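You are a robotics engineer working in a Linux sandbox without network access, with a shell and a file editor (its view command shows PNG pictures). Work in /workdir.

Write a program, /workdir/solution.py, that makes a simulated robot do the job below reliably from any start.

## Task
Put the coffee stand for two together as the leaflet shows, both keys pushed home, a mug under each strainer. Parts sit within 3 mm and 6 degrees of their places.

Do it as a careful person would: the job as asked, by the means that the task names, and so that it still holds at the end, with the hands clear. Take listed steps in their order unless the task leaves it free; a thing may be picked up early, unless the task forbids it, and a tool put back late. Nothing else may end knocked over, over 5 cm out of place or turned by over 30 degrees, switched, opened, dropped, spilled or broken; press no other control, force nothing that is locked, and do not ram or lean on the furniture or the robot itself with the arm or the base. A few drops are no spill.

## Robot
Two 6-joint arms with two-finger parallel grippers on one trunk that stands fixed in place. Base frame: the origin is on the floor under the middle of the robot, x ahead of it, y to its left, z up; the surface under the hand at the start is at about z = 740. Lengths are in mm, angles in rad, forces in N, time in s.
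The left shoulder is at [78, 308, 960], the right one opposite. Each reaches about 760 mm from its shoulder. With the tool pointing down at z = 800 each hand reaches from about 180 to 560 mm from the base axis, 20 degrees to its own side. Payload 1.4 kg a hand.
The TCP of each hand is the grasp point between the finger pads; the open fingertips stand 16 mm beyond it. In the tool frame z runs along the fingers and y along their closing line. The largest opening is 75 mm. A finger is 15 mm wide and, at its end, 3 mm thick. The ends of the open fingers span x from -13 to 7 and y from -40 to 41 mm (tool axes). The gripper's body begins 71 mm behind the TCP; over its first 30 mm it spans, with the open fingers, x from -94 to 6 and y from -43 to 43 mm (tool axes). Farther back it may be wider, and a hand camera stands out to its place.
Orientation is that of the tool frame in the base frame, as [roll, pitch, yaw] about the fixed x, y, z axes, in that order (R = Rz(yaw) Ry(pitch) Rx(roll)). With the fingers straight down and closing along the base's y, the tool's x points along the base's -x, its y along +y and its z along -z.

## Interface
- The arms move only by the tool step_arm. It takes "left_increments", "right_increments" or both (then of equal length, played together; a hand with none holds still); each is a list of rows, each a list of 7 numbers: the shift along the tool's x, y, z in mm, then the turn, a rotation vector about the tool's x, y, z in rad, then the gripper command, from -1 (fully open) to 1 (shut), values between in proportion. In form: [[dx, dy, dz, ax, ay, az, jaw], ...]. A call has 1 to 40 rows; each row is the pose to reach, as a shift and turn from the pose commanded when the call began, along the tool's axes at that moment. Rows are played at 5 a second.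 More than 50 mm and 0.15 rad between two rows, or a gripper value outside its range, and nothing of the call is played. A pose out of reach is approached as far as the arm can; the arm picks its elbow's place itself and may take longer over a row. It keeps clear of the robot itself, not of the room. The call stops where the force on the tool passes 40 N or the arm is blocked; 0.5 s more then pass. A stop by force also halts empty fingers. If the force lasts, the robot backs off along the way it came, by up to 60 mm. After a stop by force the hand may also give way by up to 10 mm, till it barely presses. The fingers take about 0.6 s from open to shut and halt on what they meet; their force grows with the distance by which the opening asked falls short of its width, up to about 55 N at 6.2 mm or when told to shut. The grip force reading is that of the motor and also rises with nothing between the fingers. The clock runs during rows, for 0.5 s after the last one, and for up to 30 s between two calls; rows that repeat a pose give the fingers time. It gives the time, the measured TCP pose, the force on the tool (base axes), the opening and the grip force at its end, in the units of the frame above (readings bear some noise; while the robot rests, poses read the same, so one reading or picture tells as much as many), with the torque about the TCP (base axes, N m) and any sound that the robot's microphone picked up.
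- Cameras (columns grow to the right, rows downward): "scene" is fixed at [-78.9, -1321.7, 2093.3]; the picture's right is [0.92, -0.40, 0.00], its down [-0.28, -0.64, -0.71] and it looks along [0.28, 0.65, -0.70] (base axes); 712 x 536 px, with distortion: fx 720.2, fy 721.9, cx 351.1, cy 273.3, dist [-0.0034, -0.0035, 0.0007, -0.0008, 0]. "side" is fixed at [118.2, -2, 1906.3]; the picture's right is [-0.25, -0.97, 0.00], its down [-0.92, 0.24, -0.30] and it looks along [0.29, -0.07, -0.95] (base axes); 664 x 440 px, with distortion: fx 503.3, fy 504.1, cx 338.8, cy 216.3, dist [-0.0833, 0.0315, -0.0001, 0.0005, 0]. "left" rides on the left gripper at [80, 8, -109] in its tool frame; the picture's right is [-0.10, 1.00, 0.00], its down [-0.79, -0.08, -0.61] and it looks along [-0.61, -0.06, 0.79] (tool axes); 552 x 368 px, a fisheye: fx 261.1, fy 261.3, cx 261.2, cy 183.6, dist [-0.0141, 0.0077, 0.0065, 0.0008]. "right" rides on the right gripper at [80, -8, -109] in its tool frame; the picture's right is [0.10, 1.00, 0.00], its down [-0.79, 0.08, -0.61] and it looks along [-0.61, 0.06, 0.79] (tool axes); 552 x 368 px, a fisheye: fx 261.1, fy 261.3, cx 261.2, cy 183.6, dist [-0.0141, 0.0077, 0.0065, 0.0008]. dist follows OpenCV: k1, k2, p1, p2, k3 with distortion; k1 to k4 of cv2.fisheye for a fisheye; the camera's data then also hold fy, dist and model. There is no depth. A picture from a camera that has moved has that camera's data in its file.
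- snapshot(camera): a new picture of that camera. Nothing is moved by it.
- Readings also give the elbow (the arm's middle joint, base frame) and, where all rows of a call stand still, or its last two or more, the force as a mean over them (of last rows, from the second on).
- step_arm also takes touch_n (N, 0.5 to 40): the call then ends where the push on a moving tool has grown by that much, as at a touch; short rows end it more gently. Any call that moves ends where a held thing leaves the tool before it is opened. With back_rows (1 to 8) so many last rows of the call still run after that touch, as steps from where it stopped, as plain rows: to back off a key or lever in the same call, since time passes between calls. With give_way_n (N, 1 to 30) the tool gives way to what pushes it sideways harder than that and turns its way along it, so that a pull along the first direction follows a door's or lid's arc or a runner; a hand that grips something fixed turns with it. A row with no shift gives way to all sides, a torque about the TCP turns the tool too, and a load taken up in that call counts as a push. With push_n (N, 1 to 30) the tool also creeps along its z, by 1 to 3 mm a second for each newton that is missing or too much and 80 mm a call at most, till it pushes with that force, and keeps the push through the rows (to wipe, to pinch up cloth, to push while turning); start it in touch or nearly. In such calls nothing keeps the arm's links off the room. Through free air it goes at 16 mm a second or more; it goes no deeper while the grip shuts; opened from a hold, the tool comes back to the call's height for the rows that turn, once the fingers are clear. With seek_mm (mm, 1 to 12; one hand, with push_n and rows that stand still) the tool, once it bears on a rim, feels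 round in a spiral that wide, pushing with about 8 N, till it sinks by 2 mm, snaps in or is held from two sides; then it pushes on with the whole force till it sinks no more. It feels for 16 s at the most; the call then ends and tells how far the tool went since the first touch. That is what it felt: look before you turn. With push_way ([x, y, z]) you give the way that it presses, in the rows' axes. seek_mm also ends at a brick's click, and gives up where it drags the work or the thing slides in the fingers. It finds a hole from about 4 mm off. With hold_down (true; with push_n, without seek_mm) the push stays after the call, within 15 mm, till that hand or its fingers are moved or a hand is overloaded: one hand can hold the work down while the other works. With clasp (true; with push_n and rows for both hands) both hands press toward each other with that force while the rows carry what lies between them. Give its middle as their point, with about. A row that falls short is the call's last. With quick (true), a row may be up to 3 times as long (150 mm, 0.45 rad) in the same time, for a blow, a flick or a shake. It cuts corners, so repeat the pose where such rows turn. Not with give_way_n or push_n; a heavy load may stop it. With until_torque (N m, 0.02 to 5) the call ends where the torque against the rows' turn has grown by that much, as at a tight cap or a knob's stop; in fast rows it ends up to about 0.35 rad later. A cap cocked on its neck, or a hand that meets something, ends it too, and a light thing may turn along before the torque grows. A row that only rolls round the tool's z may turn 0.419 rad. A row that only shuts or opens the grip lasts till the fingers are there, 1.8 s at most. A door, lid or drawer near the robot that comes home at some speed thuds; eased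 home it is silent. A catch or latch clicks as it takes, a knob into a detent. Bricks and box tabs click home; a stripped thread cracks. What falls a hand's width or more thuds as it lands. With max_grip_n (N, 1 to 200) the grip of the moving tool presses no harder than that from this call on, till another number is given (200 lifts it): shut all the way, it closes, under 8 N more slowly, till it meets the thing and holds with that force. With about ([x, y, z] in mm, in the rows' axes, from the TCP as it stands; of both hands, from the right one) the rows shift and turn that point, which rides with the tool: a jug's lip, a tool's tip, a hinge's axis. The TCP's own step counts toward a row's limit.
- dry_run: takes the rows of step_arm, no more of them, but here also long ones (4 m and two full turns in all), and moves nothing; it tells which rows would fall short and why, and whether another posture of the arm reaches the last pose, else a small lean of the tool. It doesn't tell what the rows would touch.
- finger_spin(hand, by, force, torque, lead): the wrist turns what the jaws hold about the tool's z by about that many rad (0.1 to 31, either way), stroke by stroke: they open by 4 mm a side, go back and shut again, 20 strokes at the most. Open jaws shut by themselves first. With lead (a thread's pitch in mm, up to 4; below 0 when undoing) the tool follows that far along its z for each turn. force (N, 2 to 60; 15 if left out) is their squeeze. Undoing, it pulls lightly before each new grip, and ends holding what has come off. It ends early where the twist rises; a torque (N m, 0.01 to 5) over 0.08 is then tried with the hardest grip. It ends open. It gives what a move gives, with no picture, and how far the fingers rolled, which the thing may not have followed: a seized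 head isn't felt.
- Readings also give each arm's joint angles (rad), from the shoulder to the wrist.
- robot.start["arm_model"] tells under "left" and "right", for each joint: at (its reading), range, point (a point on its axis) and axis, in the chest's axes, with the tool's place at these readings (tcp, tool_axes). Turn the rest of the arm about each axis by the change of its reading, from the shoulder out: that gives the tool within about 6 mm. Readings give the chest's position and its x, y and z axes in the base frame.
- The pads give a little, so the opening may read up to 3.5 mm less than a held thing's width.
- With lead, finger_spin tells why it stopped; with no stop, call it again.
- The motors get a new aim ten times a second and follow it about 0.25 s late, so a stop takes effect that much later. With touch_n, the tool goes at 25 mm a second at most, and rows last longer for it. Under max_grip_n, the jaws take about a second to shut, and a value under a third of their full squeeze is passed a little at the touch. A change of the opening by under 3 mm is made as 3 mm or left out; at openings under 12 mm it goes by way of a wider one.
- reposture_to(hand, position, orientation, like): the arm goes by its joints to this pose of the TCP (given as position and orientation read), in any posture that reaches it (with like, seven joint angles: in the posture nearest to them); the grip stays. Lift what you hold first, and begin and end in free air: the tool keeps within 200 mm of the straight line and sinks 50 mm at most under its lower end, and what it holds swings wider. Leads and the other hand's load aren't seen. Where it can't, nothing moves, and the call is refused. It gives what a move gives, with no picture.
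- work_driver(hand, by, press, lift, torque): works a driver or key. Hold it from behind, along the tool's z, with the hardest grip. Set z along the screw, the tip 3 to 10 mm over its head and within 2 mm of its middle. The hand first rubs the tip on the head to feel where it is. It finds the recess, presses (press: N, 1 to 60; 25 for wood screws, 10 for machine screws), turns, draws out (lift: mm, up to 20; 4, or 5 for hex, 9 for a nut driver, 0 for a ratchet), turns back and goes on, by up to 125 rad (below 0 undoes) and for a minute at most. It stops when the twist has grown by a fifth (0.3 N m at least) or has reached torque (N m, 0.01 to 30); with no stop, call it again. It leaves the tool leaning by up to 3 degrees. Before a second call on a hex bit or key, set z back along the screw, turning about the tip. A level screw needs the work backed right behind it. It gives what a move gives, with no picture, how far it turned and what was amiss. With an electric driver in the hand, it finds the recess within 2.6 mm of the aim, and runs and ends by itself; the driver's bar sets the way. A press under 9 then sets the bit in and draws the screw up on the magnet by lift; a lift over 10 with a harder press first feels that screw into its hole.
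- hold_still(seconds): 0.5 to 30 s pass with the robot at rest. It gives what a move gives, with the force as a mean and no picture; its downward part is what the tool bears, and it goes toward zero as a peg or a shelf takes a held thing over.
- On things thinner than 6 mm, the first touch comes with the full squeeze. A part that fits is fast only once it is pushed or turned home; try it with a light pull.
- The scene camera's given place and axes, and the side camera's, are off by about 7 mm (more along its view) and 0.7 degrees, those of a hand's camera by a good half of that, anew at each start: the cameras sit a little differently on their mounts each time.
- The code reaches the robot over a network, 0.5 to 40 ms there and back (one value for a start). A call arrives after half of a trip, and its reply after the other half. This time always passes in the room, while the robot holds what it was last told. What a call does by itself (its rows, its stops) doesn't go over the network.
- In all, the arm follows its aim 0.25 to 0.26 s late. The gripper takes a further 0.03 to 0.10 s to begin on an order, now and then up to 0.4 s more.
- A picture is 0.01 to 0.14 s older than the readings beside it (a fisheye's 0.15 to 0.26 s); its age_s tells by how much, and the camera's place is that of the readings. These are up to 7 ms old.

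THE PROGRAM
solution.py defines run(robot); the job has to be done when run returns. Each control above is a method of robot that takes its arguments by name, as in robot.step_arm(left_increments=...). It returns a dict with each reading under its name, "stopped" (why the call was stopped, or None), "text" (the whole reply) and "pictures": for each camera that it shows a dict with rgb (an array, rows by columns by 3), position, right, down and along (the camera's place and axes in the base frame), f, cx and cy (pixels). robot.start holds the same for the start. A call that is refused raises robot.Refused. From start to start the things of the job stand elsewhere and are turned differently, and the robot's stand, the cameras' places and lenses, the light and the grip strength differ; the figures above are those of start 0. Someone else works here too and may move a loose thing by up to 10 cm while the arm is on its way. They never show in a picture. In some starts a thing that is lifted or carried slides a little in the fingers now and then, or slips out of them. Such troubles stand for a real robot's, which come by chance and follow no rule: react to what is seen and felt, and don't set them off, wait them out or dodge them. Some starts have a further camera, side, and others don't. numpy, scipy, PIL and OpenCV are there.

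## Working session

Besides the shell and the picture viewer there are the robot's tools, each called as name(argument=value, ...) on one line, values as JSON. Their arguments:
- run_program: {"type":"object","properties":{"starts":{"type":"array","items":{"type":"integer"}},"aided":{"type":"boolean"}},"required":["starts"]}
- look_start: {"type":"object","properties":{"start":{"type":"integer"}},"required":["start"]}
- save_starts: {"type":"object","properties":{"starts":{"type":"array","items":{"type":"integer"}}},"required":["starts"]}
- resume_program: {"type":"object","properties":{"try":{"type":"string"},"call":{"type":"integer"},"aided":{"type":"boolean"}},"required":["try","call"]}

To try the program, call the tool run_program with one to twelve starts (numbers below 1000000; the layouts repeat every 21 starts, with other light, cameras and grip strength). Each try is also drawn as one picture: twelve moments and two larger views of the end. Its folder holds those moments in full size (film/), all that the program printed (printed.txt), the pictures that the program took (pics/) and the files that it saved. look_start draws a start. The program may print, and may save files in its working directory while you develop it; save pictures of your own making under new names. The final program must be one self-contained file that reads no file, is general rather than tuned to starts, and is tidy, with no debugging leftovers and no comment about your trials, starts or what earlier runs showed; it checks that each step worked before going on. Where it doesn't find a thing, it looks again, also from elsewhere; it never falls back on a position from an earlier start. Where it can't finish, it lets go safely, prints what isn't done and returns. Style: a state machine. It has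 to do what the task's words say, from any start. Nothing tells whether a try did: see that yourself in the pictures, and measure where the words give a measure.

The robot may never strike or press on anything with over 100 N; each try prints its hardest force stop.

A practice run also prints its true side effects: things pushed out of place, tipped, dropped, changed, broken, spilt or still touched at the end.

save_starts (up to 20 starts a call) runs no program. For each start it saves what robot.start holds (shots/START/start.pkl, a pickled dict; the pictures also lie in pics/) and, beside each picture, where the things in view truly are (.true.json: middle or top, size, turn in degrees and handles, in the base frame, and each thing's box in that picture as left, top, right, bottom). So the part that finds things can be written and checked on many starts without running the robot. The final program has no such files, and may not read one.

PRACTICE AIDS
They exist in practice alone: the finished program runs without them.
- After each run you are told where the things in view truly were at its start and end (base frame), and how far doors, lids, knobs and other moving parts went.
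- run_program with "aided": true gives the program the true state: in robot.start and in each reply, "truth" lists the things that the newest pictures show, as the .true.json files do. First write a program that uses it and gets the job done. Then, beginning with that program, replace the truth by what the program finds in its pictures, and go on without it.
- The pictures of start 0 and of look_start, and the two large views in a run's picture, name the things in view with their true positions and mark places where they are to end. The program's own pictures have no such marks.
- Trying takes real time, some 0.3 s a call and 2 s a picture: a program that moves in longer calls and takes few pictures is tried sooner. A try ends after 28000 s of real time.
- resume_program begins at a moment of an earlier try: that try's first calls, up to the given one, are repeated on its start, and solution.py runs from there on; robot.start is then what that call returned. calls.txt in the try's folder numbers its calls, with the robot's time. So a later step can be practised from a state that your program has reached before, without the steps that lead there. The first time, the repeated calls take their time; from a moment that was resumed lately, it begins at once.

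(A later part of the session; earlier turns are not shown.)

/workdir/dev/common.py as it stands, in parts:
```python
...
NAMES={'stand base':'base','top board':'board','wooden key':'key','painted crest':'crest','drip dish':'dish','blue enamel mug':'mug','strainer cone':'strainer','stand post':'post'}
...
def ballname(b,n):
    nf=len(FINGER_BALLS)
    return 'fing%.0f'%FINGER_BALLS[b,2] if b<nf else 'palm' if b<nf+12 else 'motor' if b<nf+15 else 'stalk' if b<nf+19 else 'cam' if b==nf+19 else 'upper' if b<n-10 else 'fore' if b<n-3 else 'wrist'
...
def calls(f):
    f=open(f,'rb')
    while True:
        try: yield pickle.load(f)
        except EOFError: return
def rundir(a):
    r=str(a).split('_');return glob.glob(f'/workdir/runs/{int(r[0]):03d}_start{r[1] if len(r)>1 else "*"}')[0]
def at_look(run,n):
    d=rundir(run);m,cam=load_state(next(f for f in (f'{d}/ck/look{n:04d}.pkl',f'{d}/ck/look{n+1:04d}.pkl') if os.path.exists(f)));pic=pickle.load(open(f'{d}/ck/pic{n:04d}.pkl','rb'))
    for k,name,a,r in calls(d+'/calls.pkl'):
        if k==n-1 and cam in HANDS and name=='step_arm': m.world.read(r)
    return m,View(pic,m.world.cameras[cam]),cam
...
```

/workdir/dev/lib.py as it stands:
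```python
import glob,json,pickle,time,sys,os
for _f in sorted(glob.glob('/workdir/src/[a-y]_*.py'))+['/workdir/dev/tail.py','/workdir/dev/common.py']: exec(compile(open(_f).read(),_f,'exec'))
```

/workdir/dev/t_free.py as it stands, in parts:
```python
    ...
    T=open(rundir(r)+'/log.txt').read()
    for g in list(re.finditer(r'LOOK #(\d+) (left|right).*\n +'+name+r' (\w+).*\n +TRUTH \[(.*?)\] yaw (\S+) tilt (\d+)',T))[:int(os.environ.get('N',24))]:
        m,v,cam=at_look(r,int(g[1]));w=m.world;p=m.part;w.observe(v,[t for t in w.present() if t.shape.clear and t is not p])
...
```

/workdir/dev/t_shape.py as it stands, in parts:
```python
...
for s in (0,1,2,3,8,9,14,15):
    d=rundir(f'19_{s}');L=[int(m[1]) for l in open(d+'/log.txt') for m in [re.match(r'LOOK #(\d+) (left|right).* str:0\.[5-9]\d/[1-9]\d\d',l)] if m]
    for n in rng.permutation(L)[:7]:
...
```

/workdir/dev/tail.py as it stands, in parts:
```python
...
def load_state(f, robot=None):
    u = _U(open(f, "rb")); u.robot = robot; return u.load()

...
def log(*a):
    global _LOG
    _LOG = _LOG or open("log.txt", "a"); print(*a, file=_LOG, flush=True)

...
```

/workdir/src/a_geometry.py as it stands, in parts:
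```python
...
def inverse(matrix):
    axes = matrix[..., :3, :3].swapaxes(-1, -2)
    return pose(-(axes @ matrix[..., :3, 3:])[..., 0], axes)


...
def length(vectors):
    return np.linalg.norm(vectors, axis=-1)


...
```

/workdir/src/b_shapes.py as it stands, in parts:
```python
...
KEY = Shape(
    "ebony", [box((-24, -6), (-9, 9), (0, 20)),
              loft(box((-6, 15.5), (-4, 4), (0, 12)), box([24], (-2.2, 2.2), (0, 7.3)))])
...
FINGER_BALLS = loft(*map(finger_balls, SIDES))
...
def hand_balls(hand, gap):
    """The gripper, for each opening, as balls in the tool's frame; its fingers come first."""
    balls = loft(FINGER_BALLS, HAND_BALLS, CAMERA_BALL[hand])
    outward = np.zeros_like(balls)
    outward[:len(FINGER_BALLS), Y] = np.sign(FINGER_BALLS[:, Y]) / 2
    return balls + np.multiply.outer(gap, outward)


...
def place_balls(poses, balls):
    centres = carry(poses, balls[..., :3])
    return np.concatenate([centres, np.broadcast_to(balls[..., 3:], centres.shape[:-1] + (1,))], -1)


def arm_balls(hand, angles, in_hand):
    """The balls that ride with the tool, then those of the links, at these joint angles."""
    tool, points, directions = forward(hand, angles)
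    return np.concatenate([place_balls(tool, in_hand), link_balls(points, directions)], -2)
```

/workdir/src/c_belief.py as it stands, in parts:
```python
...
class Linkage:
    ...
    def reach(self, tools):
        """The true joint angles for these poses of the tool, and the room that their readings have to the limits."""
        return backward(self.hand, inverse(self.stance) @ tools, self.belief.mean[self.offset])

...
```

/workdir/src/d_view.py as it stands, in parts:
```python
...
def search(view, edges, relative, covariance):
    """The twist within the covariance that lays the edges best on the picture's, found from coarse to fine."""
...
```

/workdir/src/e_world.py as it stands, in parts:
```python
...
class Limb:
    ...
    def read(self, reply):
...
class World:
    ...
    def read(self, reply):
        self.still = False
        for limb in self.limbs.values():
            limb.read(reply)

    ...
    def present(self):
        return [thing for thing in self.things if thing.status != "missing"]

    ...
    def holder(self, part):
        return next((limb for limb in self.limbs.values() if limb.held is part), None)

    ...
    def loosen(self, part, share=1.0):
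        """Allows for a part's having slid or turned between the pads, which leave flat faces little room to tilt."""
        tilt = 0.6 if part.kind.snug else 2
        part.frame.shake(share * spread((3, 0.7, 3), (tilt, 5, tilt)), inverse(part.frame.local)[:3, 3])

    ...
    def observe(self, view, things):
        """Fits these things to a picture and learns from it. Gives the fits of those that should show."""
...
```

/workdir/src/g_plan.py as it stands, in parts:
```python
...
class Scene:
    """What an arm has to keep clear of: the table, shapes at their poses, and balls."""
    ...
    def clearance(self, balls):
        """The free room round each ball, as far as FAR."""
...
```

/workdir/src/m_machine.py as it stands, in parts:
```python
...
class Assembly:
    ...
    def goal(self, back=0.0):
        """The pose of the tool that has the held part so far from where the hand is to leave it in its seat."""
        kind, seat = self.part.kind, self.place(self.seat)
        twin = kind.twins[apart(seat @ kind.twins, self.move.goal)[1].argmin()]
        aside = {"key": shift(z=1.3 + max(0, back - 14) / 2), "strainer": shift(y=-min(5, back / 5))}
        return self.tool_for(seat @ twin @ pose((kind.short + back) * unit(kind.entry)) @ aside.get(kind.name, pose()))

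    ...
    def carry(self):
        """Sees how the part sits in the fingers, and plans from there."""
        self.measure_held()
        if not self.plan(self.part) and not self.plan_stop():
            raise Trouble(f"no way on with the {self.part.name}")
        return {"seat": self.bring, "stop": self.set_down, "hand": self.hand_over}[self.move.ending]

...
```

View /workdir/tmp/v.png

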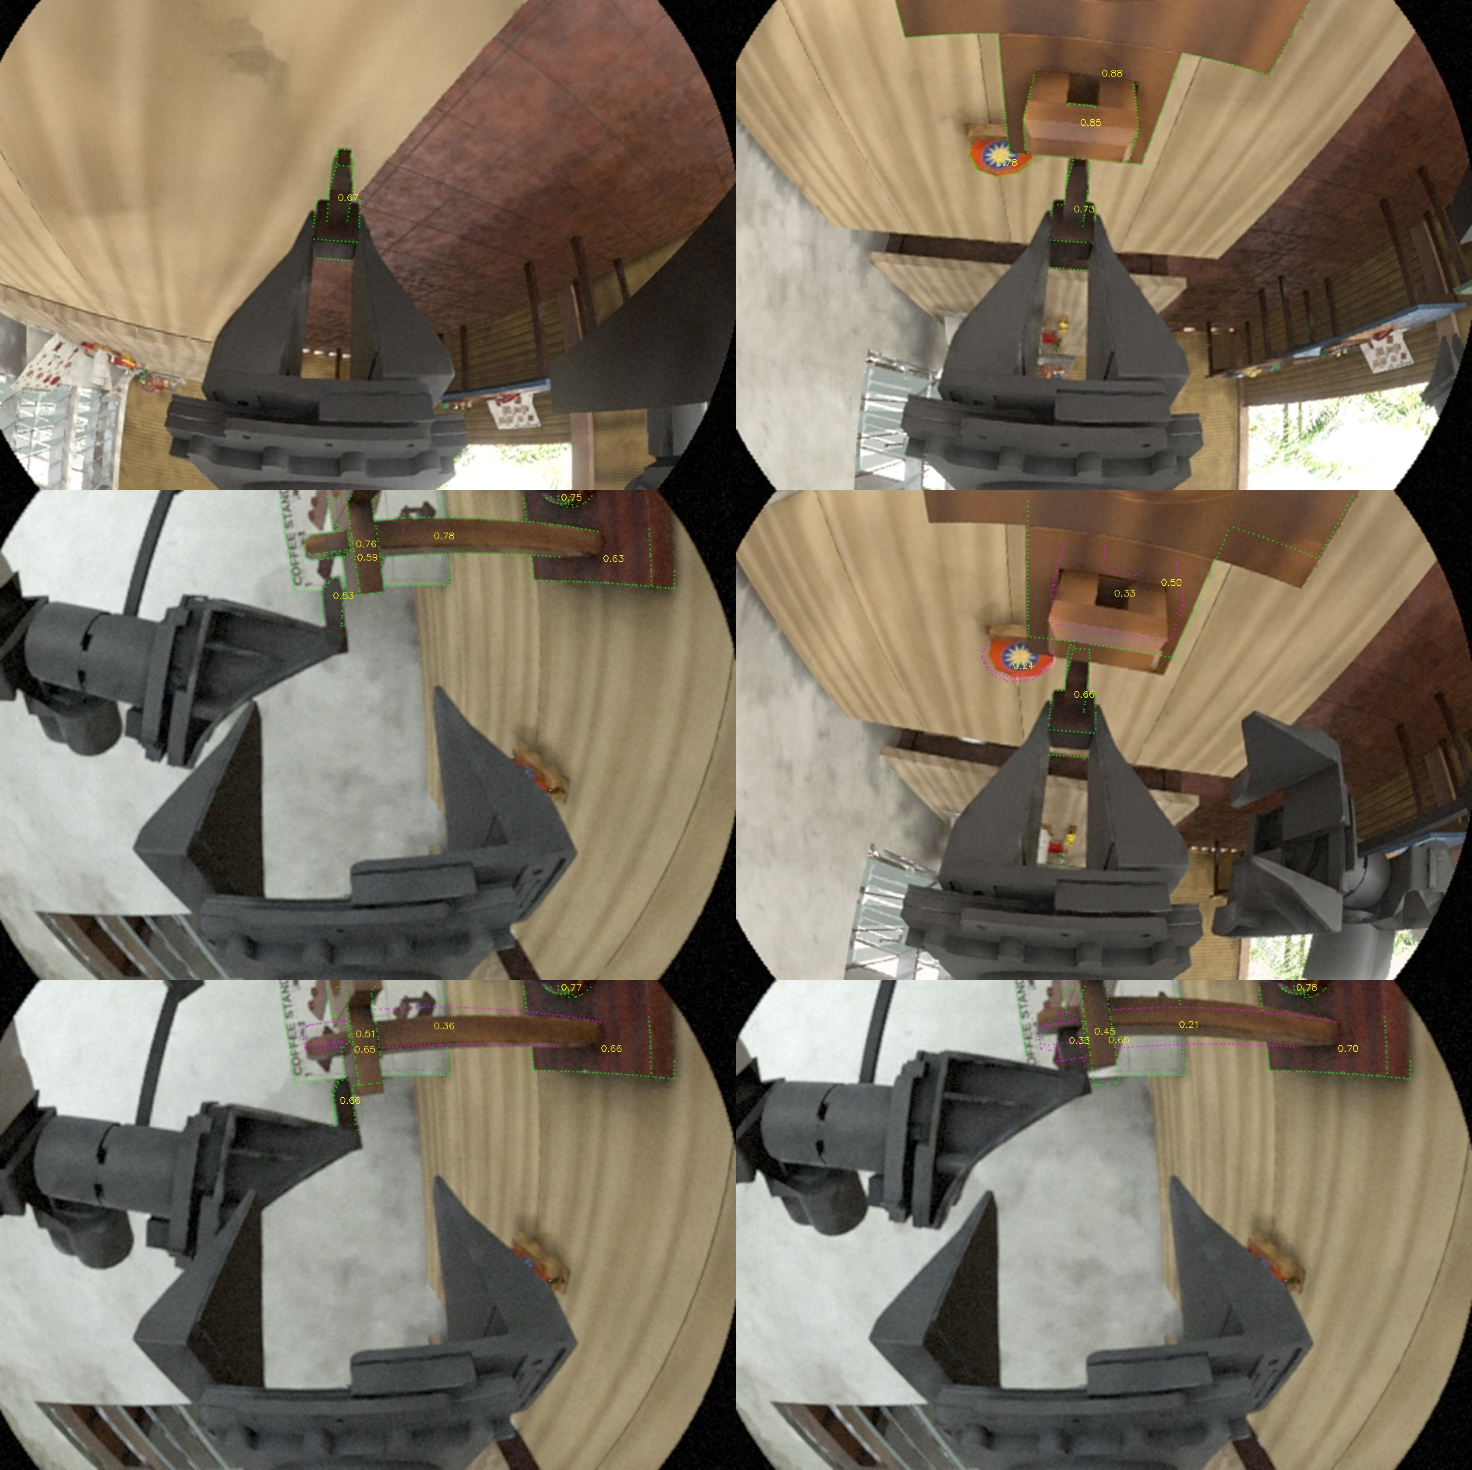

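```bash
cd /workdir; export OMP_NUM_THREADS=1; cat dev/common.py; cat > tmp/t2.py <<'E'
exec(open('/workdir/dev/lib.py').read())
f=open(rundir('22_32')+'/calls.pkl','rb')
while 1:
    try: n,name,k,r=pickle.load(f)
    except EOFError: break
    if 850<=n<=893:
        tr=r.get('truth'); tr=tr if isinstance(tr,list) else (tr or {}).get('things',[])
        b=[(t['name'][-5:],t['centre'],t['tilt']) for t in tr if 'board' in t['name']]
        print(n,name[:4],np.round(r.get('right_joint angles',[0]),3).tolist(),b)
E
python3 tmp/t2.py | awk 'NR%1==0' | cut -c1-170
```

```text
import glob,json,pickle,time,sys,os
np.set_printoptions(precision=2, suppress=True, linewidth=170)
NAMES={'stand base':'base','top board':'board','wooden key':'key','painted crest':'crest','drip dish':'dish','blue enamel mug':'mug','strainer cone':'strainer','stand post':'post'}
SH=dict(base=BASE,board=BOARD,key=KEY,crest=CREST,dish=DISH,mug=MUG,strainer=STRAINER,post=POST)
def truthpose(t):
    k=NAMES[t['name']];c=np.array(t['centre'],float);R=turn(Z,t['yaw'])
    if k=='post' and t['tilt']>45: R=R@turn(Y,-90);return k,pose(c)@R@shift(z=-117)
    p=(pose(c)@R@pose(-np.array({'mug':[11,0,0],'strainer':[0,-22,0]}.get(k,[0,0,0]))));p[2,3]=t['foot_top_z'][0]
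    return k,p
def truth(i):
    th={}
    for f in glob.glob(f'/workdir/shots/{i}/pics/*.true.json'):
        for t in json.load(open(f))['things']: th[(t['name'],tuple(t['centre']))]=t
    out=[truthpose(t) for k,t in sorted(th.items()) if k[0] in NAMES]
    if 'base' not in dict(out):
        c=dict(out)['crest'];out.append(('base',c@shift(-85,-380,-4)@turn(Z,-90)))
    return out
def bright(rgb,sc=2): return cv2.resize(np.ascontiguousarray((255*(rgb/230).clip(0,1)**.7).astype('uint8')[...,::-1]),None,fx=sc,fy=sc,interpolation=cv2.INTER_CUBIC)
def overlay(world,view,fits,sc=2,things=None):
    im=bright(view.rgb,sc);bl=world.blockers(view.frame);C=inverse(view.frame.pose)
    for t in things or fits:
        e=visible_edges(view,t.shape,C@t.pose,bl(t),3);u=view.pixels(carry(C@t.pose,e.points));f=fits.get(t);col=(255,255,0) if f is None else (0,255,0) if f.quality>GOOD_FIT else (255,0,255)
        for a in u: cv2.circle(im,tuple(np.round(((a+.5)*sc-.5)*16).astype(int)),7,col,-1,cv2.LINE_AA,4)
        if f and len(u): cv2.putText(im,f'{f.quality:.2f}',tuple((u.mean(0)*sc).astype(int)),0,.45,(0,255,255),1)
    return im
def sheet(ims,cols,f='/workdir/tmp/a.png'):
    ims=[cv2.resize(i,ims[0].shape[1::-1]) for i in ims]
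    while len(ims)%cols: ims.append(ims[0]*0)
    cv2.imwrite(f,np.vstack([np.hstack(ims[i:i+cols]) for i in range(0,len(ims),cols)]))
def deg(t): return np.r_[t[:3],np.degrees(t[3:])]
def true_world(i):
    w,B=_true_world(i);fill(w.used,loft(*[t.points for t in w.present()]),1);return w,B
def _true_world(i):
    s=pickle.load(open(f'/workdir/shots/{i}/start.pkl','rb'));w=World(s);tr=truth(i);B=dict(tr)['base']
    def add(k,sh,M,st='loose'): t=w.add(k,sh);t.put(st,M,spread(.3,.1));return t
    for k,M in tr: add(k,SH[k],M,'fixed' if k=='base' else 'loose')
    add('battens',BATTENS,B,'fixed');add('leaflet',LEAFLET,B@shift(0,280,0),'fixed')
    a,b=[t.pose for t in w.named('strainer')];add('rack',RACK,pose((a[:3,3]+b[:3,3])/2-[0,0,27],a[:3,:3]),'fixed')
    add('holder',HOLDER,dict(tr)['crest']@shift(z=-4),'fixed')
    q=carry(inverse(B),np.c_[PLAN.reshape(-1,2),np.zeros(PLAN.size//2)]);w.table=((abs(q[:,0])<700)&(q[:,1]>-350)&(q[:,1]<500)).reshape(PLAN.shape[:2]).astype('uint8')
    return w,B
def tooltxt(w,hand,T):
    a,r=w.limbs[hand].linkage.reach(T);return f'p{np.degrees(np.arccos(-T[2,2])):.0f}r{r:.2f}'
def ballname(b,n):
    nf=len(FINGER_BALLS)
    return 'fing%.0f'%FINGER_BALLS[b,2] if b<nf else 'palm' if b<nf+12 else 'motor' if b<nf+15 else 'stalk' if b<nf+19 else 'cam' if b==nf+19 else 'upper' if b<n-10 else 'fore' if b<n-3 else 'wrist'
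def why(w,p,placed,way,top=4,things=None,G=None):
    G=G or p.kind.grasps;things=things or [t for t in w.present() if t is not p];sc=Scene(things);out=[]
    for hand in HANDS:
        L=w.limbs[hand].linkage;st=[(0,0),(1,0),(.4,0)]
        T=np.array([pose(s*np.array(way,float))@placed@G.tools@shift(z=-b) for s,b in st]);A,R=L.reach(T)
        ok=np.flatnonzero(R.min(0)>0.05)
        if not len(ok): print('   ',hand,'no IK, best room %.2f'%R.min(0).max(),R[:,R.min(0).argmax()]);continue
        Bs=np.array([place_balls(L.stance,arm_balls(hand,A[k,ok],hand_balls(hand,(G.widths if s else G.openings)[ok]))) for k,(s,b) in enumerate(st)])
        C=sc.clearance(Bs);C[...,:len(FINGER_BALLS)]-=1.5;C[...,len(FINGER_BALLS):]-=6
        for j in np.argsort(-C.min((0,2)))[:top]:
            k,b=np.unravel_index(C[:,j].argmin(),C[:,j].shape);ball=Bs[k,j,b]
            d={t.name:t.shape.distance(carry(inverse(t.pose),ball[None,:3]))[0] for t in things};d['table']=ball[2]-TABLE;d['trunk']=TRUNK.distance(ball[None,:3])[0]
            print('   ',hand,len(ok),'w%.0f'%G.widths[ok[j]],'tcp',G.tools[ok[j],:3,3].round(),'z',T[0,ok[j],:3,2].round(2),'J',np.degrees(A[0,ok[j]]).round(),'room %.2f'%R[:,ok[j]].min(),'clear %.1f'%C[k,j,b],st[k],ballname(b,C.shape[-1]),min(d,key=d.get))
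def advance(w,B,upto):
    for name,seats in STEPS:
        if name==upto: return B@seats
        if name in os.environ.get('SKIP',''): continue
        for p,s in zip(w.named(name),B@seats): p.put('fitted',s,spread(.3,.1))
def calls(f):
    f=open(f,'rb')
    while True:
        try: yield pickle.load(f)
        except EOFError: return
def rundir(a):
    r=str(a).split('_');return glob.glob(f'/workdir/runs/{int(r[0]):03d}_start{r[1] if len(r)>1 else "*"}')[0]
def at_look(run,n):
    d=rundir(run);m,cam=load_state(next(f for f in (f'{d}/ck/look{n:04d}.pkl',f'{d}/ck/look{n+1:04d}.pkl') if os.path.exists(f)));pic=pickle.load(open(f'{d}/ck/pic{n:04d}.pkl','rb'))
    for k,name,a,r in calls(d+'/calls.pkl'):
        if k==n-1 and cam in HANDS and name=='step_arm': m.world.read(r)
    return m,View(pic,m.world.cameras[cam]),cam
Thing.searches=0;Thing.leads=[]
850 step [0.248, 0.756, 0.0, 0.754, 1.187, 1.302, -0.511] [('board', [421.0, -279.0, 955.0], 0)]
851 step [0.248, 0.756, 0.0, 0.754, 1.187, 1.302, -0.511] [('board', [421.0, -279.0, 955.0], 0)]
852 snap [0] [('board', [421.0, -279.0, 955.0], 0)]
853 step [0.248, 0.756, 0.0, 0.754, 1.187, 1.302, -0.511] [('board', [421.0, -279.0, 955.0], 0)]
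854 step [0.248, 0.756, 0.0, 0.754, 1.187, 1.302, -0.511] [('board', [421.0, -279.0, 955.0], 0)]
855 step [0.248, 0.756, 0.0, 0.752, 1.187, 1.302, -0.511] [('board', [421.0, -279.0, 955.0], 0)]
856 step [0.248, 0.756, 0.0, 0.752, 1.187, 1.302, -0.511] [('board', [421.0, -279.0, 955.0], 0)]
857 snap [0] [('board', [421.0, -279.0, 955.0], 0)]
858 step [0.26, 0.915, 0.0, 0.421, 1.405, 1.351, -0.518] [('board', [421.0, -279.0, 955.0], 0)]
859 step [0.276, 0.937, 0.0, 0.415, 1.415, 1.398, -0.518] [('board', [422.0, -276.0, 956.0], 0)]
860 step [0.279, 0.97, 0.0, 0.349, 1.401, 1.408, -0.511] [('board', [427.0, -274.0, 956.0], 1)]
861 step [0.281, 0.984, 0.0, 0.34, 1.396, 1.41, -0.511] [('board', [427.0, -274.0, 956.0], 1)]
862 step [0.278, 1.023, 0.0, 0.276, 1.415, 1.412, -0.517] [('board', [428.0, -274.0, 956.0], 1)]
863 step [0.278, 0.976, 0.0, 0.38, 1.41, 1.415, -0.529] [('board', [420.0, -280.0, 955.0], 0)]
864 step [0.276, 0.995, 0.0, 0.326, 1.396, 1.407, -0.518] [('board', [426.0, -275.0, 956.0], 0)]
865 step [0.278, 0.995, 0.0, 0.328, 1.395, 1.407, -0.518] [('board', [426.0, -275.0, 956.0], 0)]
866 snap [0] [('board', [426.0, -275.0, 956.0], 0)]
867 snap [0] [('board', [426.0, -275.0, 956.0], 0)]
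868 step [0.271, 0.972, 0.0, 0.382, 1.395, 1.386, -0.522] [('board', [421.0, -278.0, 956.0], 0)]
869 step [0.265, 0.967, 0.0, 0.387, 1.396, 1.379, -0.527] [('board', [421.0, -279.0, 956.0], 0)]
870 step [0.262, 0.941, 0.0, 0.436, 1.388, 1.37, -0.529] [('board', [418.0, -281.0, 955.0], 0)]
871 step [0.257, 0.944, 0.0, 0.429, 1.407, 1.363, -0.529] [('board', [416.0, -284.0, 956.0], 0)]
872 step [0.255, 0.939, 0.0, 0.426, 1.407, 1.361, -0.529] [('board', [416.0, -284.0, 956.0], 0)]
873 step [0.257, 0.913, 0.0, 0.487, 1.382, 1.363, -0.529] [('board', [415.0, -285.0, 956.0], 0)]
874 step [0.258, 0.942, 0.0, 0.431, 1.414, 1.363, -0.527] [('board', [415.0, -285.0, 956.0], 0)]
875 step [0.255, 0.935, 0.0, 0.442, 1.41, 1.363, -0.531] [('board', [415.0, -285.0, 956.0], 0)]
876 step [0.258, 0.915, 0.0, 0.485, 1.389, 1.363, -0.531] [('board', [415.0, -285.0, 956.0], 0)]
877 step [0.257, 0.899, 0.0, 0.515, 1.374, 1.363, -0.531] [('board', [415.0, -285.0, 956.0], 0)]
878 step [0.258, 0.895, 0.0, 0.522, 1.372, 1.365, -0.531] [('board', [414.0, -285.0, 956.0], 0)]
879 step [0.257, 0.901, 0.0, 0.513, 1.379, 1.363, -0.532] [('board', [414.0, -285.0, 956.0], 0)]
880 step [0.255, 0.888, 0.0, 0.534, 1.368, 1.363, -0.529] [('board', [414.0, -285.0, 956.0], 0)]
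881 step [0.257, 0.885, 0.0, 0.541, 1.37, 1.365, -0.532] [('board', [414.0, -285.0, 956.0], 0)]
882 step [0.255, 0.885, 0.0, 0.539, 1.382, 1.365, -0.529] [('board', [414.0, -285.0, 956.0], 0)]
883 step [0.253, 0.862, 0.0, 0.581, 1.36, 1.361, -0.531] [('board', [414.0, -285.0, 956.0], 0)]
884 step [0.251, 0.82, 0.0, 0.658, 1.319, 1.36, -0.532] [('board', [413.0, -285.0, 956.0], 0)]
885 step [0.25, 0.798, 0.0, 0.698, 1.302, 1.356, -0.532] [('board', [413.0, -285.0, 956.0], 0)]
886 step [0.246, 0.785, 0.0, 0.721, 1.297, 1.351, -0.541] [('board', [413.0, -285.0, 956.0], 0)]
887 step [0.243, 0.771, 0.0, 0.744, 1.292, 1.347, -0.546] [('board', [414.0, -285.0, 956.0], 0)]
888 step [0.239, 0.75, 0.0, 0.78, 1.281, 1.349, -0.548] [('board', [414.0, -285.0, 956.0], 0)]
889 step [0.239, 0.749, 0.0, 0.778, 1.285, 1.349, -0.548] [('board', [414.0, -285.0, 956.0], 0)]
890 step [0.239, 0.749, 0.0, 0.778, 1.285, 1.349, -0.548] [('board', [414.0, -285.0, 956.0], 0)]
891 snap [0] [('board', [414.0, -285.0, 956.0], 0)]
892 snap [0] [('board', [414.0, -285.0, 956.0], 0)]
893 step [0.236, 0.752, 0.0, 0.775, 1.335, 1.361, -0.55] [('board', [415.0, -285.0, 956.0], 0)]
```

```bash
cd /workdir; export OMP_NUM_THREADS=1; cat > tmp/t3.py <<'E'
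exec(open('/workdir/dev/lib.py').read())
import re
for d in sorted(glob.glob('/workdir/runs/02[012]_*')):
    if not os.path.exists(d+'/log.txt'): continue
    L=open(d+'/log.txt').read().splitlines();B={}
    for n,name,k,r in calls(d+'/calls.pkl'):
        tr=r.get('truth'); tr=tr if isinstance(tr,list) else (tr or {}).get('things',[])
        b={NAMES.get(t['name']):np.array(t['centre']) for t in tr}
        if 'board' in b and 'base' in b: B[n]=length((b['board']-b['base'])[:2])
    for i,l in enumerate(L):
        if re.match(r'STATE.*release key',l):
            looks=[x for x in L[i-12:i] if x.startswith('LOOK')][-2:];n=int(re.search(r'#(\d+)',l)[1])
            q=[re.findall(r'((?:pos|boa|key):\S+)',x.split('|')[0]) for x in looks]
            th=any('thud' in x for x in L[i:i+14]);t=[x for x in L[i-4:i] if 'TRUTH' in x][-1:]
            print(d[-11:].split('/')[-1],n,'FELL' if th else '',B.get(n) and round(B[n]),*[' '.join(x)+' |' for x in q],re.sub(r'\s+',' ',t[0][10:45]) if t else '')
E
python3 tmp/t3.py | cut -c1-190
```

```text
020_start22 785  9 boa:0.36/230 key:0.58/56 pos:0.22/53 | boa:0.33/124 pos:0.20/108 key:0.34/31 key:0.81/26 |  [-139. 0. 233.] yaw 0.0 tilt 4
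020_start22 927  1 boa:0.70/257 pos:0.71/53 key:0.81/50 | boa:0.84/95 pos:0.73/98 key:0.72/45 |  [136. 0. 233.] yaw 179.0 tilt 0 
020_start23 797  6 boa:0.59/297 pos:0.57/132 key:0.53/66 pos:0.75/24 | boa:0.52/391 pos:0.35/125 pos:0.73/71 key:0.66/15 |  [-135. -1. 233.] yaw 0.0 tilt 2
020_start23 942  0.0 boa:0.66/287 pos:0.73/52 key:0.75/40 | boa:0.75/111 pos:0.76/81 key:0.64/29 |  [136. 0. 232.] yaw -180.0 tilt 0
020_start24 744  1 boa:0.72/312 pos:0.71/63 key:0.65/50 | boa:0.77/89 pos:0.78/75 key:0.65/47 key:0.82/21 |  [-136. 0. 233.] yaw 0.0 tilt 1
020_start24 881  1 boa:0.70/282 pos:0.71/142 key:0.70/54 pos:0.75/45 | boa:0.66/399 pos:0.68/123 pos:0.57/78 key:0.58/19 |  [136. 0. 233.] yaw -180.0 tilt 1
020_start26 736  0.0 boa:0.82/197 pos:0.85/78 key:0.83/40 pos:0.93/12 | boa:0.71/592 pos:0.68/108 pos:0.72/62 key:0.67/33 |  [-136. 1. 232.] yaw -1.0 tilt 
020_start26 881  0.0 boa:0.67/296 pos:0.66/139 key:0.59/51 pos:0.68/44 | boa:0.81/351 pos:0.74/101 pos:0.76/91 key:0.85/21 key:0.82/20 |  [137. 1. 232.] yaw -179.0 tilt 0
020_start27 674  0.0 boa:0.68/448 key:0.65/83 pos:0.69/84 key:0.78/36 | boa:0.76/392 pos:0.71/158 pos:0.62/37 key:0.70/34 |  [-135.8 1.4 233. ] yaw 0.0 til
020_start27 819  0.0 boa:0.71/356 pos:0.82/93 key:0.62/44 | boa:0.74/389 pos:0.66/159 pos:0.75/73 key:0.60/22 key:0.61/12 |  [134.4 1.4 233. ] yaw -180.0 til
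020_start30 682  2 boa:0.70/417 pos:0.82/92 key:0.60/26 | boa:0.71/482 pos:0.74/79 key:0.69/19 pos:0.77/20 |  [136. 0. 234.] yaw 179.0 tilt 2 
020_start30 768  0.0 boa:0.65/305 pos:0.72/61 key:0.71/36 | boa:0.73/92 pos:0.79/89 key:0.69/45 |  [-134. 0. 233.] yaw 0.0 tilt 1
020_start31 725  7 boa:0.31/199 pos:0.34/63 key:0.56/57 | boa:0.42/135 pos:0.37/108 key:0.73/30 key:0.51/33 |  [-137. 0. 233.] yaw 0.0 tilt 2
020_start31 860  1 boa:0.65/283 pos:0.69/50 key:0.78/41 | pos:0.73/87 boa:0.73/80 key:0.67/50 |  [137. -1. 233.] yaw -180.0 tilt 1
020_start32 721  0.0 boa:0.71/360 pos:0.76/98 key:0.67/50 key:0.77/27 | boa:0.80/75 pos:0.81/42 key:0.72/18 |  [-135.8 0. 232. ] yaw 0.0 til
020_start35 824  1 boa:0.73/412 pos:0.68/136 key:0.45/65 key:0.73/45 pos:0.60/43 | boa:0.72/561 pos:0.72/103 pos:0.72/40 key:0.76/23 |  [-135. 0. 233.] yaw 1.0 tilt 3
020_start35 952  1 boa:0.75/289 pos:0.82/55 key:0.60/46 | boa:0.78/334 pos:0.63/106 pos:0.82/65 key:0.70/30 key:0.71/22 |  [137. 0. 233.] yaw -180.0 tilt 1
020_start36 769  1 boa:0.70/316 key:0.72/51 pos:0.72/47 | boa:0.75/99 pos:0.83/55 key:0.76/39 key:0.54/36 |  [-135. 0. 233.] yaw 0.0 tilt 1
020_start36 855  0.0 boa:0.72/172 pos:0.80/88 key:0.85/23 | boa:0.75/612 pos:0.66/98 pos:0.74/60 key:0.72/41 key:0.81/25 |  [136. 0. 233.] yaw -180.0 tilt 0
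020_start39 1092  1 boa:0.72/176 key:0.74/33 | boa:0.72/587 pos:0.77/73 key:0.68/35 |  [-137. 0. 233.] yaw 0.0 tilt 1
020_start39 1231  6 boa:0.51/158 pos:0.32/17 key:0.69/12 | boa:0.55/552 pos:0.65/127 key:0.41/44 |  [136. 0. 233.] yaw 179.0 tilt 1 
022_start1 741  7 boa:0.41/286 key:0.60/52 pos:0.28/52 | boa:0.34/94 pos:0.23/99 key:0.60/47 key:0.77/21 |  [-136. 1. 233.] yaw 0.0 tilt 2
022_start1 893  8 boa:0.38/245 key:0.43/66 pos:0.28/52 | pos:0.17/114 boa:0.35/93 key:0.58/50 |  [136. 1. 233.] yaw -180.0 tilt 2
022_start2 707  1 boa:0.73/302 pos:0.67/124 key:0.42/63 | pos:0.69/166 boa:0.79/126 key:0.74/28 |  [-136. 0. 233.] yaw 0.0 tilt 1
022_start2 843  0.0 boa:0.75/323 pos:0.76/50 key:0.74/46 | boa:0.75/660 pos:0.77/55 key:0.55/39 key:0.62/14 |  [136. 0. 232.] yaw -180.0 tilt 0
022_start27 782  0.0 boa:0.71/464 pos:0.72/76 key:0.76/69 key:0.79/36 | boa:0.73/371 pos:0.73/154 pos:0.66/39 key:0.79/28 |  [-133.6 0.7 233. ] yaw -1.0 ti
022_start27 918  0.0 boa:0.73/337 pos:0.79/90 key:0.75/53 | pos:0.71/126 boa:0.80/101 key:0.79/26 |  [136.5 0.7 233. ] yaw -180.0 til
022_start32 738  0.0 boa:0.75/135 pos:0.81/52 key:0.52/35 | boa:0.86/290 pos:0.74/61 key:0.73/33 |  [137.9 -0.7 233. ] yaw -180.0 til
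022_start32 892 FELL 9 boa:0.39/347 pos:0.27/93 key:0.45/46 | pos:0.21/132 boa:0.45/70 key:0.33/27 |  [-140.7 -2.1 233. ] yaw 1.0 til
022_start38 825  1 boa:0.72/392 pos:0.68/96 key:0.62/43 | boa:0.75/172 pos:0.76/36 key:0.85/19 key:0.70/22 |  [-134. 0. 233.] yaw 0.0 tilt 1
022_start38 989 FELL 6 boa:0.28/59 key:0.70/54 | boa:0.63/369 pos:0.45/156 pos:0.62/50 key:0.69/21 |  [142. 0. 235.] yaw 179.0 tilt 3 
022_start38 1271 FELL 7 key:0.69/59 boa:0.29/51 | boa:0.71/363 pos:0.21/110 pos:0.33/79 key:0.26/28 key:0.67/16 |  [143. -1. 237.] yaw 179.0 tilt 5 
022_start40 829  1 boa:0.73/302 pos:0.70/138 key:0.47/67 pos:0.58/26 | boa:0.69/561 pos:0.73/104 pos:0.71/21 key:0.69/18 |  [-136. 0. 233.] yaw 0.0 tilt 2
022_start40 972  6 boa:0.32/317 pos:0.28/71 key:0.57/35 | boa:0.44/100 pos:0.24/97 key:0.68/48 |  [136. 0. 233.] yaw -180.0 tilt 2
022_start41 721  1 boa:0.76/343 pos:0.84/42 key:0.75/37 | boa:0.66/223 pos:0.62/153 key:0.52/35 key:0.71/12 |  [-135. 0. 233.] yaw 0.0 tilt 2
022_start41 868  1 boa:0.71/288 pos:0.65/134 key:0.58/49 pos:0.64/23 | boa:0.75/457 pos:0.71/125 pos:0.67/79 key:0.75/16 |  [136. 0. 232.] yaw 179.0 tilt 0 
022_start43 883  9 boa:0.39/237 key:0.61/48 pos:0.22/51 | boa:0.36/121 pos:0.24/127 key:0.74/24 key:0.38/25 |  [-139. 1. 233.] yaw 1.0 tilt 5
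022_start43 1029  1 boa:0.63/201 pos:0.69/93 key:0.66/37 pos:0.65/14 | boa:0.74/331 pos:0.82/109 key:0.72/32 |  [136. 0. 233.] yaw -180.0 tilt 1
022_start45 812  3 boa:0.76/284 key:0.72/30 pos:0.86/46 | boa:0.56/137 pos:0.81/66 key:0.64/33 key:0.75/17 |  [-135. 1. 233.] yaw 0.0 tilt 2
022_start45 1067  1 boa:0.78/163 pos:0.52/141 pos:0.76/100 key:0.76/39 | boa:0.75/380 pos:0.75/124 pos:0.68/77 key:0.65/28 |  [135. 1. 233.] yaw -180.0 tilt 2
```

```bash
cd /workdir; export OMP_NUM_THREADS=1; cat > tmp/t4.py <<'E'
exec(open('/workdir/dev/lib.py').read())
rows=[]
for f in sorted(glob.glob('/workdir/runs/02[02]_*/ck/*_line_up.pkl')):
    try: m,s=load_state(f)
    except Exception as e: continue
    w=m.world;limb=w.holder(m.part);L=limb.linkage
    T=np.array([m.goal(),m.goal(m.part.kind.engagement+7)]);A,R=L.reach(T)
    sc=Scene([t for t in w.present() if t is not m.part]);C=sc.clearance(place_balls(L.stance,arm_balls(limb.hand,A,hand_balls(limb.hand,limb.gap))))
    nf=len(FINGER_BALLS);rows.append((f.split('/')[3],f[-16:-12],m.part.name,m.goes,C[:,:nf].min().round(1),C[:,nf:].min().round(1),R.min().round(3),ballname(nf+C[:,nf:].min(0).argmin(),C.shape[1])))
print(len(rows))
for r in rows:
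    if r[4]<.8 or r[5]<6 or r[6]<.04: print(*r)
E
python3 tmp/t4.py
```

```text
282
020_start23 0107 dish 0 0.5 30.0 0.456 palm
020_start31 1003 crest 0 27.5 5.5 -0.073 cam
020_start35 0199 dish 0 -0.1 30.0 0.594 palm
020_start36 1000 crest 0 27.4 5.9 0.227 cam
020_start39 1419 crest 0 27.0 4.6 0.141 cam
022_start1 0062 dish 0 0.4 30.0 0.406 palm
022_start1 0116 dish 0 0.5 30.0 0.605 palm
022_start27 0142 dish 0 0.4 30.0 0.681 palm
022_start32 0067 dish 0 0.5 30.0 0.799 palm
022_start32 0857 key 0 -0.4 30.0 -0.262 palm
022_start38 0125 dish 0 -0.5 30.0 0.779 palm
022_start38 0146 dish 1 -0.7 29.0 0.788 cam
022_start38 0173 dish 2 -0.6 26.7 0.795 cam
022_start38 0198 dish 3 -0.6 25.3 0.805 cam
022_start38 0221 dish 4 -0.4 24.9 0.804 cam
022_start38 0246 dish 5 -0.3 24.2 0.808 cam
022_start38 0269 dish 6 -0.1 23.2 0.812 cam
022_start38 0939 key 0 -1.1 30.0 0.173 palm
022_start38 0957 key 1 -1.0 30.0 0.176 palm
022_start38 1218 key 0 -1.7 30.0 0.18 palm
022_start38 1236 key 1 -1.8 30.0 0.181 palm
022_start43 0110 dish 0 -0.1 30.0 0.595 palm
022_start9 0125 dish 0 0.1 30.0 0.63 palm
```

```bash
cd /workdir; export OMP_NUM_THREADS=1; cat > tmp/t5.py <<'E'
exec(open('/workdir/dev/lib.py').read())
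import re
for d in sorted(glob.glob('/workdir/runs/02[02]_*')):
    L=open(d+'/log.txt').read().splitlines();r=d.split('/')[-1].replace('_start','_')
    for i,l in enumerate(L):
        if re.match(r'STATE.*line_up key',l) and L[i-3].startswith('LOOK') and 'TRUTH' in L[i-1]:
            n=int(re.search(r'#(\d+)',L[i-3])[1]);tr=np.array(re.search(r'TRUTH \[(.*?)\]',L[i-1])[1].split(),float);tilt=re.search(r'tilt (\d+)',L[i-1])[1];out=[]
            for sh in (0,1):
                m,v,cam=at_look(r,n);w=m.world
                if sh: w.loosen(m.part,sh)
                f=w.observe(v,[t for t in w.present() if t.shape.clear]);rel=inverse(m.base.pose)@m.part.pose
                out.append(f"{(carry(rel,[KEY.middle])[0]-tr).round(1)} tilt {np.degrees(np.arccos(rel[2,2])):.0f} q{f[m.part].quality:.2f}/{f[m.part].points}" if m.part in f else '-')
            print(r,n,'true',tilt,*out)
E
python3 tmp/t5.py | sed -E 's/ +/ /g'
```

```text
020_22 758 true 3 [ 0.4 -0.1 0.5] tilt 0 q0.71/44 [ 0.3 -0.1 0.7] tilt 2 q0.75/46
020_22 904 true 1 [-0.8 0.5 0.1] tilt 1 q0.78/60 [-0.2 0.6 0.2] tilt 1 q0.81/59
020_23 771 true 3 [-0.4 1.1 -0.3] tilt 1 q0.77/46 [-0.3 0.9 -0.1] tilt 1 q0.78/46
020_23 917 true 2 [-0.3 0.2 0.3] tilt 2 q0.80/67 [-0.2 0.3 0.3] tilt 3 q0.80/66
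020_24 720 true 2 [-0.5 -0.2 0.2] tilt 1 q0.81/60 [-1. -0.1 0. ] tilt 2 q0.82/61
020_24 862 true 1 [0. 0.4 0.5] tilt 0 q0.74/46 [0.1 0.2 0.6] tilt 1 q0.77/44
020_26 718 true 1 [-1.1 -0.2 0.8] tilt 0 q0.59/63 [-1.2 -0.2 0.8] tilt 1 q0.57/63
020_26 861 true 1 [-0.4 0.4 0.1] tilt 1 q0.93/48 [-0.5 0.3 0.2] tilt 1 q0.93/48
020_27 649 true 2 [0.4 0.3 0. ] tilt 1 q0.78/41 [-0. 0.8 0. ] tilt 1 q0.80/40
020_27 799 true 1 [-0.4 -0.4 0.3] tilt 1 q0.74/57 [-0.5 -0.3 0.3] tilt 2 q0.78/56
020_30 665 true 1 [-0.3 -0.4 -0. ] tilt 2 q0.75/38 [-0.5 -0.3 0.4] tilt 0 q0.82/35
020_30 749 true 1 [-0. -0.2 0.3] tilt 1 q0.78/71 [-0.4 -0.2 0.2] tilt 1 q0.77/70
020_31 699 true 1 [-0. -0.2 0.2] tilt 2 q0.76/33 [ 1.7 -0.2 0.2] tilt 0 q0.79/36
020_31 842 true 0 [-0.2 0.2 0.2] tilt 1 q0.78/64 [0.1 0.3 0.2] tilt 1 q0.78/65
020_32 703 true 0 [-0.8 -0.1 0.2] tilt 1 q0.90/42 [-0.5 -0.1 -0.1] tilt 1 q0.87/44
020_35 799 true 3 [-0.2 0.4 0.6] tilt 1 q0.76/41 [-0.2 0.3 0.8] tilt 1 q0.76/41
020_35 934 true 2 [-0.8 0.1 0.4] tilt 1 q0.88/45 [-0.8 0.1 0.4] tilt 1 q0.88/45
020_36 749 true 1 [0.5 0.3 0.9] tilt 2 q0.78/54 [0.3 0.4 0.8] tilt 2 q0.77/55
020_36 839 true 1 [ 0.5 -1. 0.5] tilt 1 q0.77/69 [ 0.5 -1.2 0.7] tilt 1 q0.76/70
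020_39 1073 true 3 [-0. -0. 0.8] tilt 3 q0.79/68 [ 0.1 -0. 0.9] tilt 4 q0.79/69
020_39 1207 true 2 [0.5 0.6 0.8] tilt 2 q0.81/61 [0.5 0.6 0.9] tilt 3 q0.82/61
022_1 719 true 1 [0.4 0.3 1.2] tilt 1 q0.78/68 [-0.3 0.4 1.1] tilt 0 q0.80/63
022_1 865 true 2 [0.1 0. 0.4] tilt 0 q0.77/62 [0.9 0.2 0.2] tilt 1 q0.78/63
022_2 682 true 2 [-0.5 -0.1 -0.3] tilt 3 q0.82/42 [-0.4 -0.1 -0.1] tilt 2 q0.82/42
022_2 826 true 1 [-0.4 0.3 0.8] tilt 2 q0.75/60 [-0. 0.4 0.6] tilt 1 q0.78/58
022_27 763 true 0 [-0.4 -0.3 0.4] tilt 0 q0.82/40 [-0.3 -0.2 0.4] tilt 0 q0.80/40
022_27 898 true 2 [-0.3 -0.2 0.3] tilt 1 q0.83/37 [-0.6 -0.1 0.3] tilt 3 q0.85/37
022_32 718 true 3 [0.5 0.3 0.7] tilt 2 q0.82/44 [0.5 0.3 0.8] tilt 3 q0.85/44
022_32 857 true 2 [ 0.4 -0.4 2.5] tilt 12 q0.54/27 [ 0.4 -0.4 2.1] tilt 3 q0.84/33
022_38 800 true 3 [-0.3 0.1 0.8] tilt 3 q0.79/32 [-0.1 0.2 0.5] tilt 1 q0.81/32
022_38 939 true 1 [-0.7 0.6 0.2] tilt 0 q0.84/33 [-0.4 0.6 0.5] tilt 1 q0.86/36
022_38 1218 true 2 [-0.1 -0.3 0.2] tilt 1 q0.86/33 [-1.8 -0.2 0.1] tilt 2 q0.87/27
022_40 803 true 1 [-0.4 0.2 0.6] tilt 1 q0.80/41 [-0.5 0.1 0.6] tilt 1 q0.81/41
022_40 948 true 3 [-0.5 0.6 0.5] tilt 2 q0.83/63 [0.6 0.6 0.3] tilt 3 q0.86/62
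022_41 696 true 2 [-0.2 0.5 0.5] tilt 1 q0.70/33 [-0.4 0.5 0.6] tilt 1 q0.70/32
022_41 843 true 2 [-0.4 0.2 0.5] tilt 2 q0.85/45 [-0.4 0.1 0.7] tilt 2 q0.85/46
022_43 860 true 2 [0.8 0.3 0.3] tilt 2 q0.62/31 [1.9 0.3 0.7] tilt 1 q0.71/36
022_43 1004 true 1 [-0.1 0.1 0.5] tilt 1 q0.76/58 [-0.1 0.1 0.6] tilt 2 q0.77/57
022_45 786 true 2 [0. 0.1 0.9] tilt 1 q0.64/41 [0.2 0. 0.8] tilt 2 q0.66/43
022_45 1041 true 0 [0. 0.2 0.8] tilt 1 q0.89/48 [ 0.1 -0.2 1.1] tilt 1 q0.90/48
```

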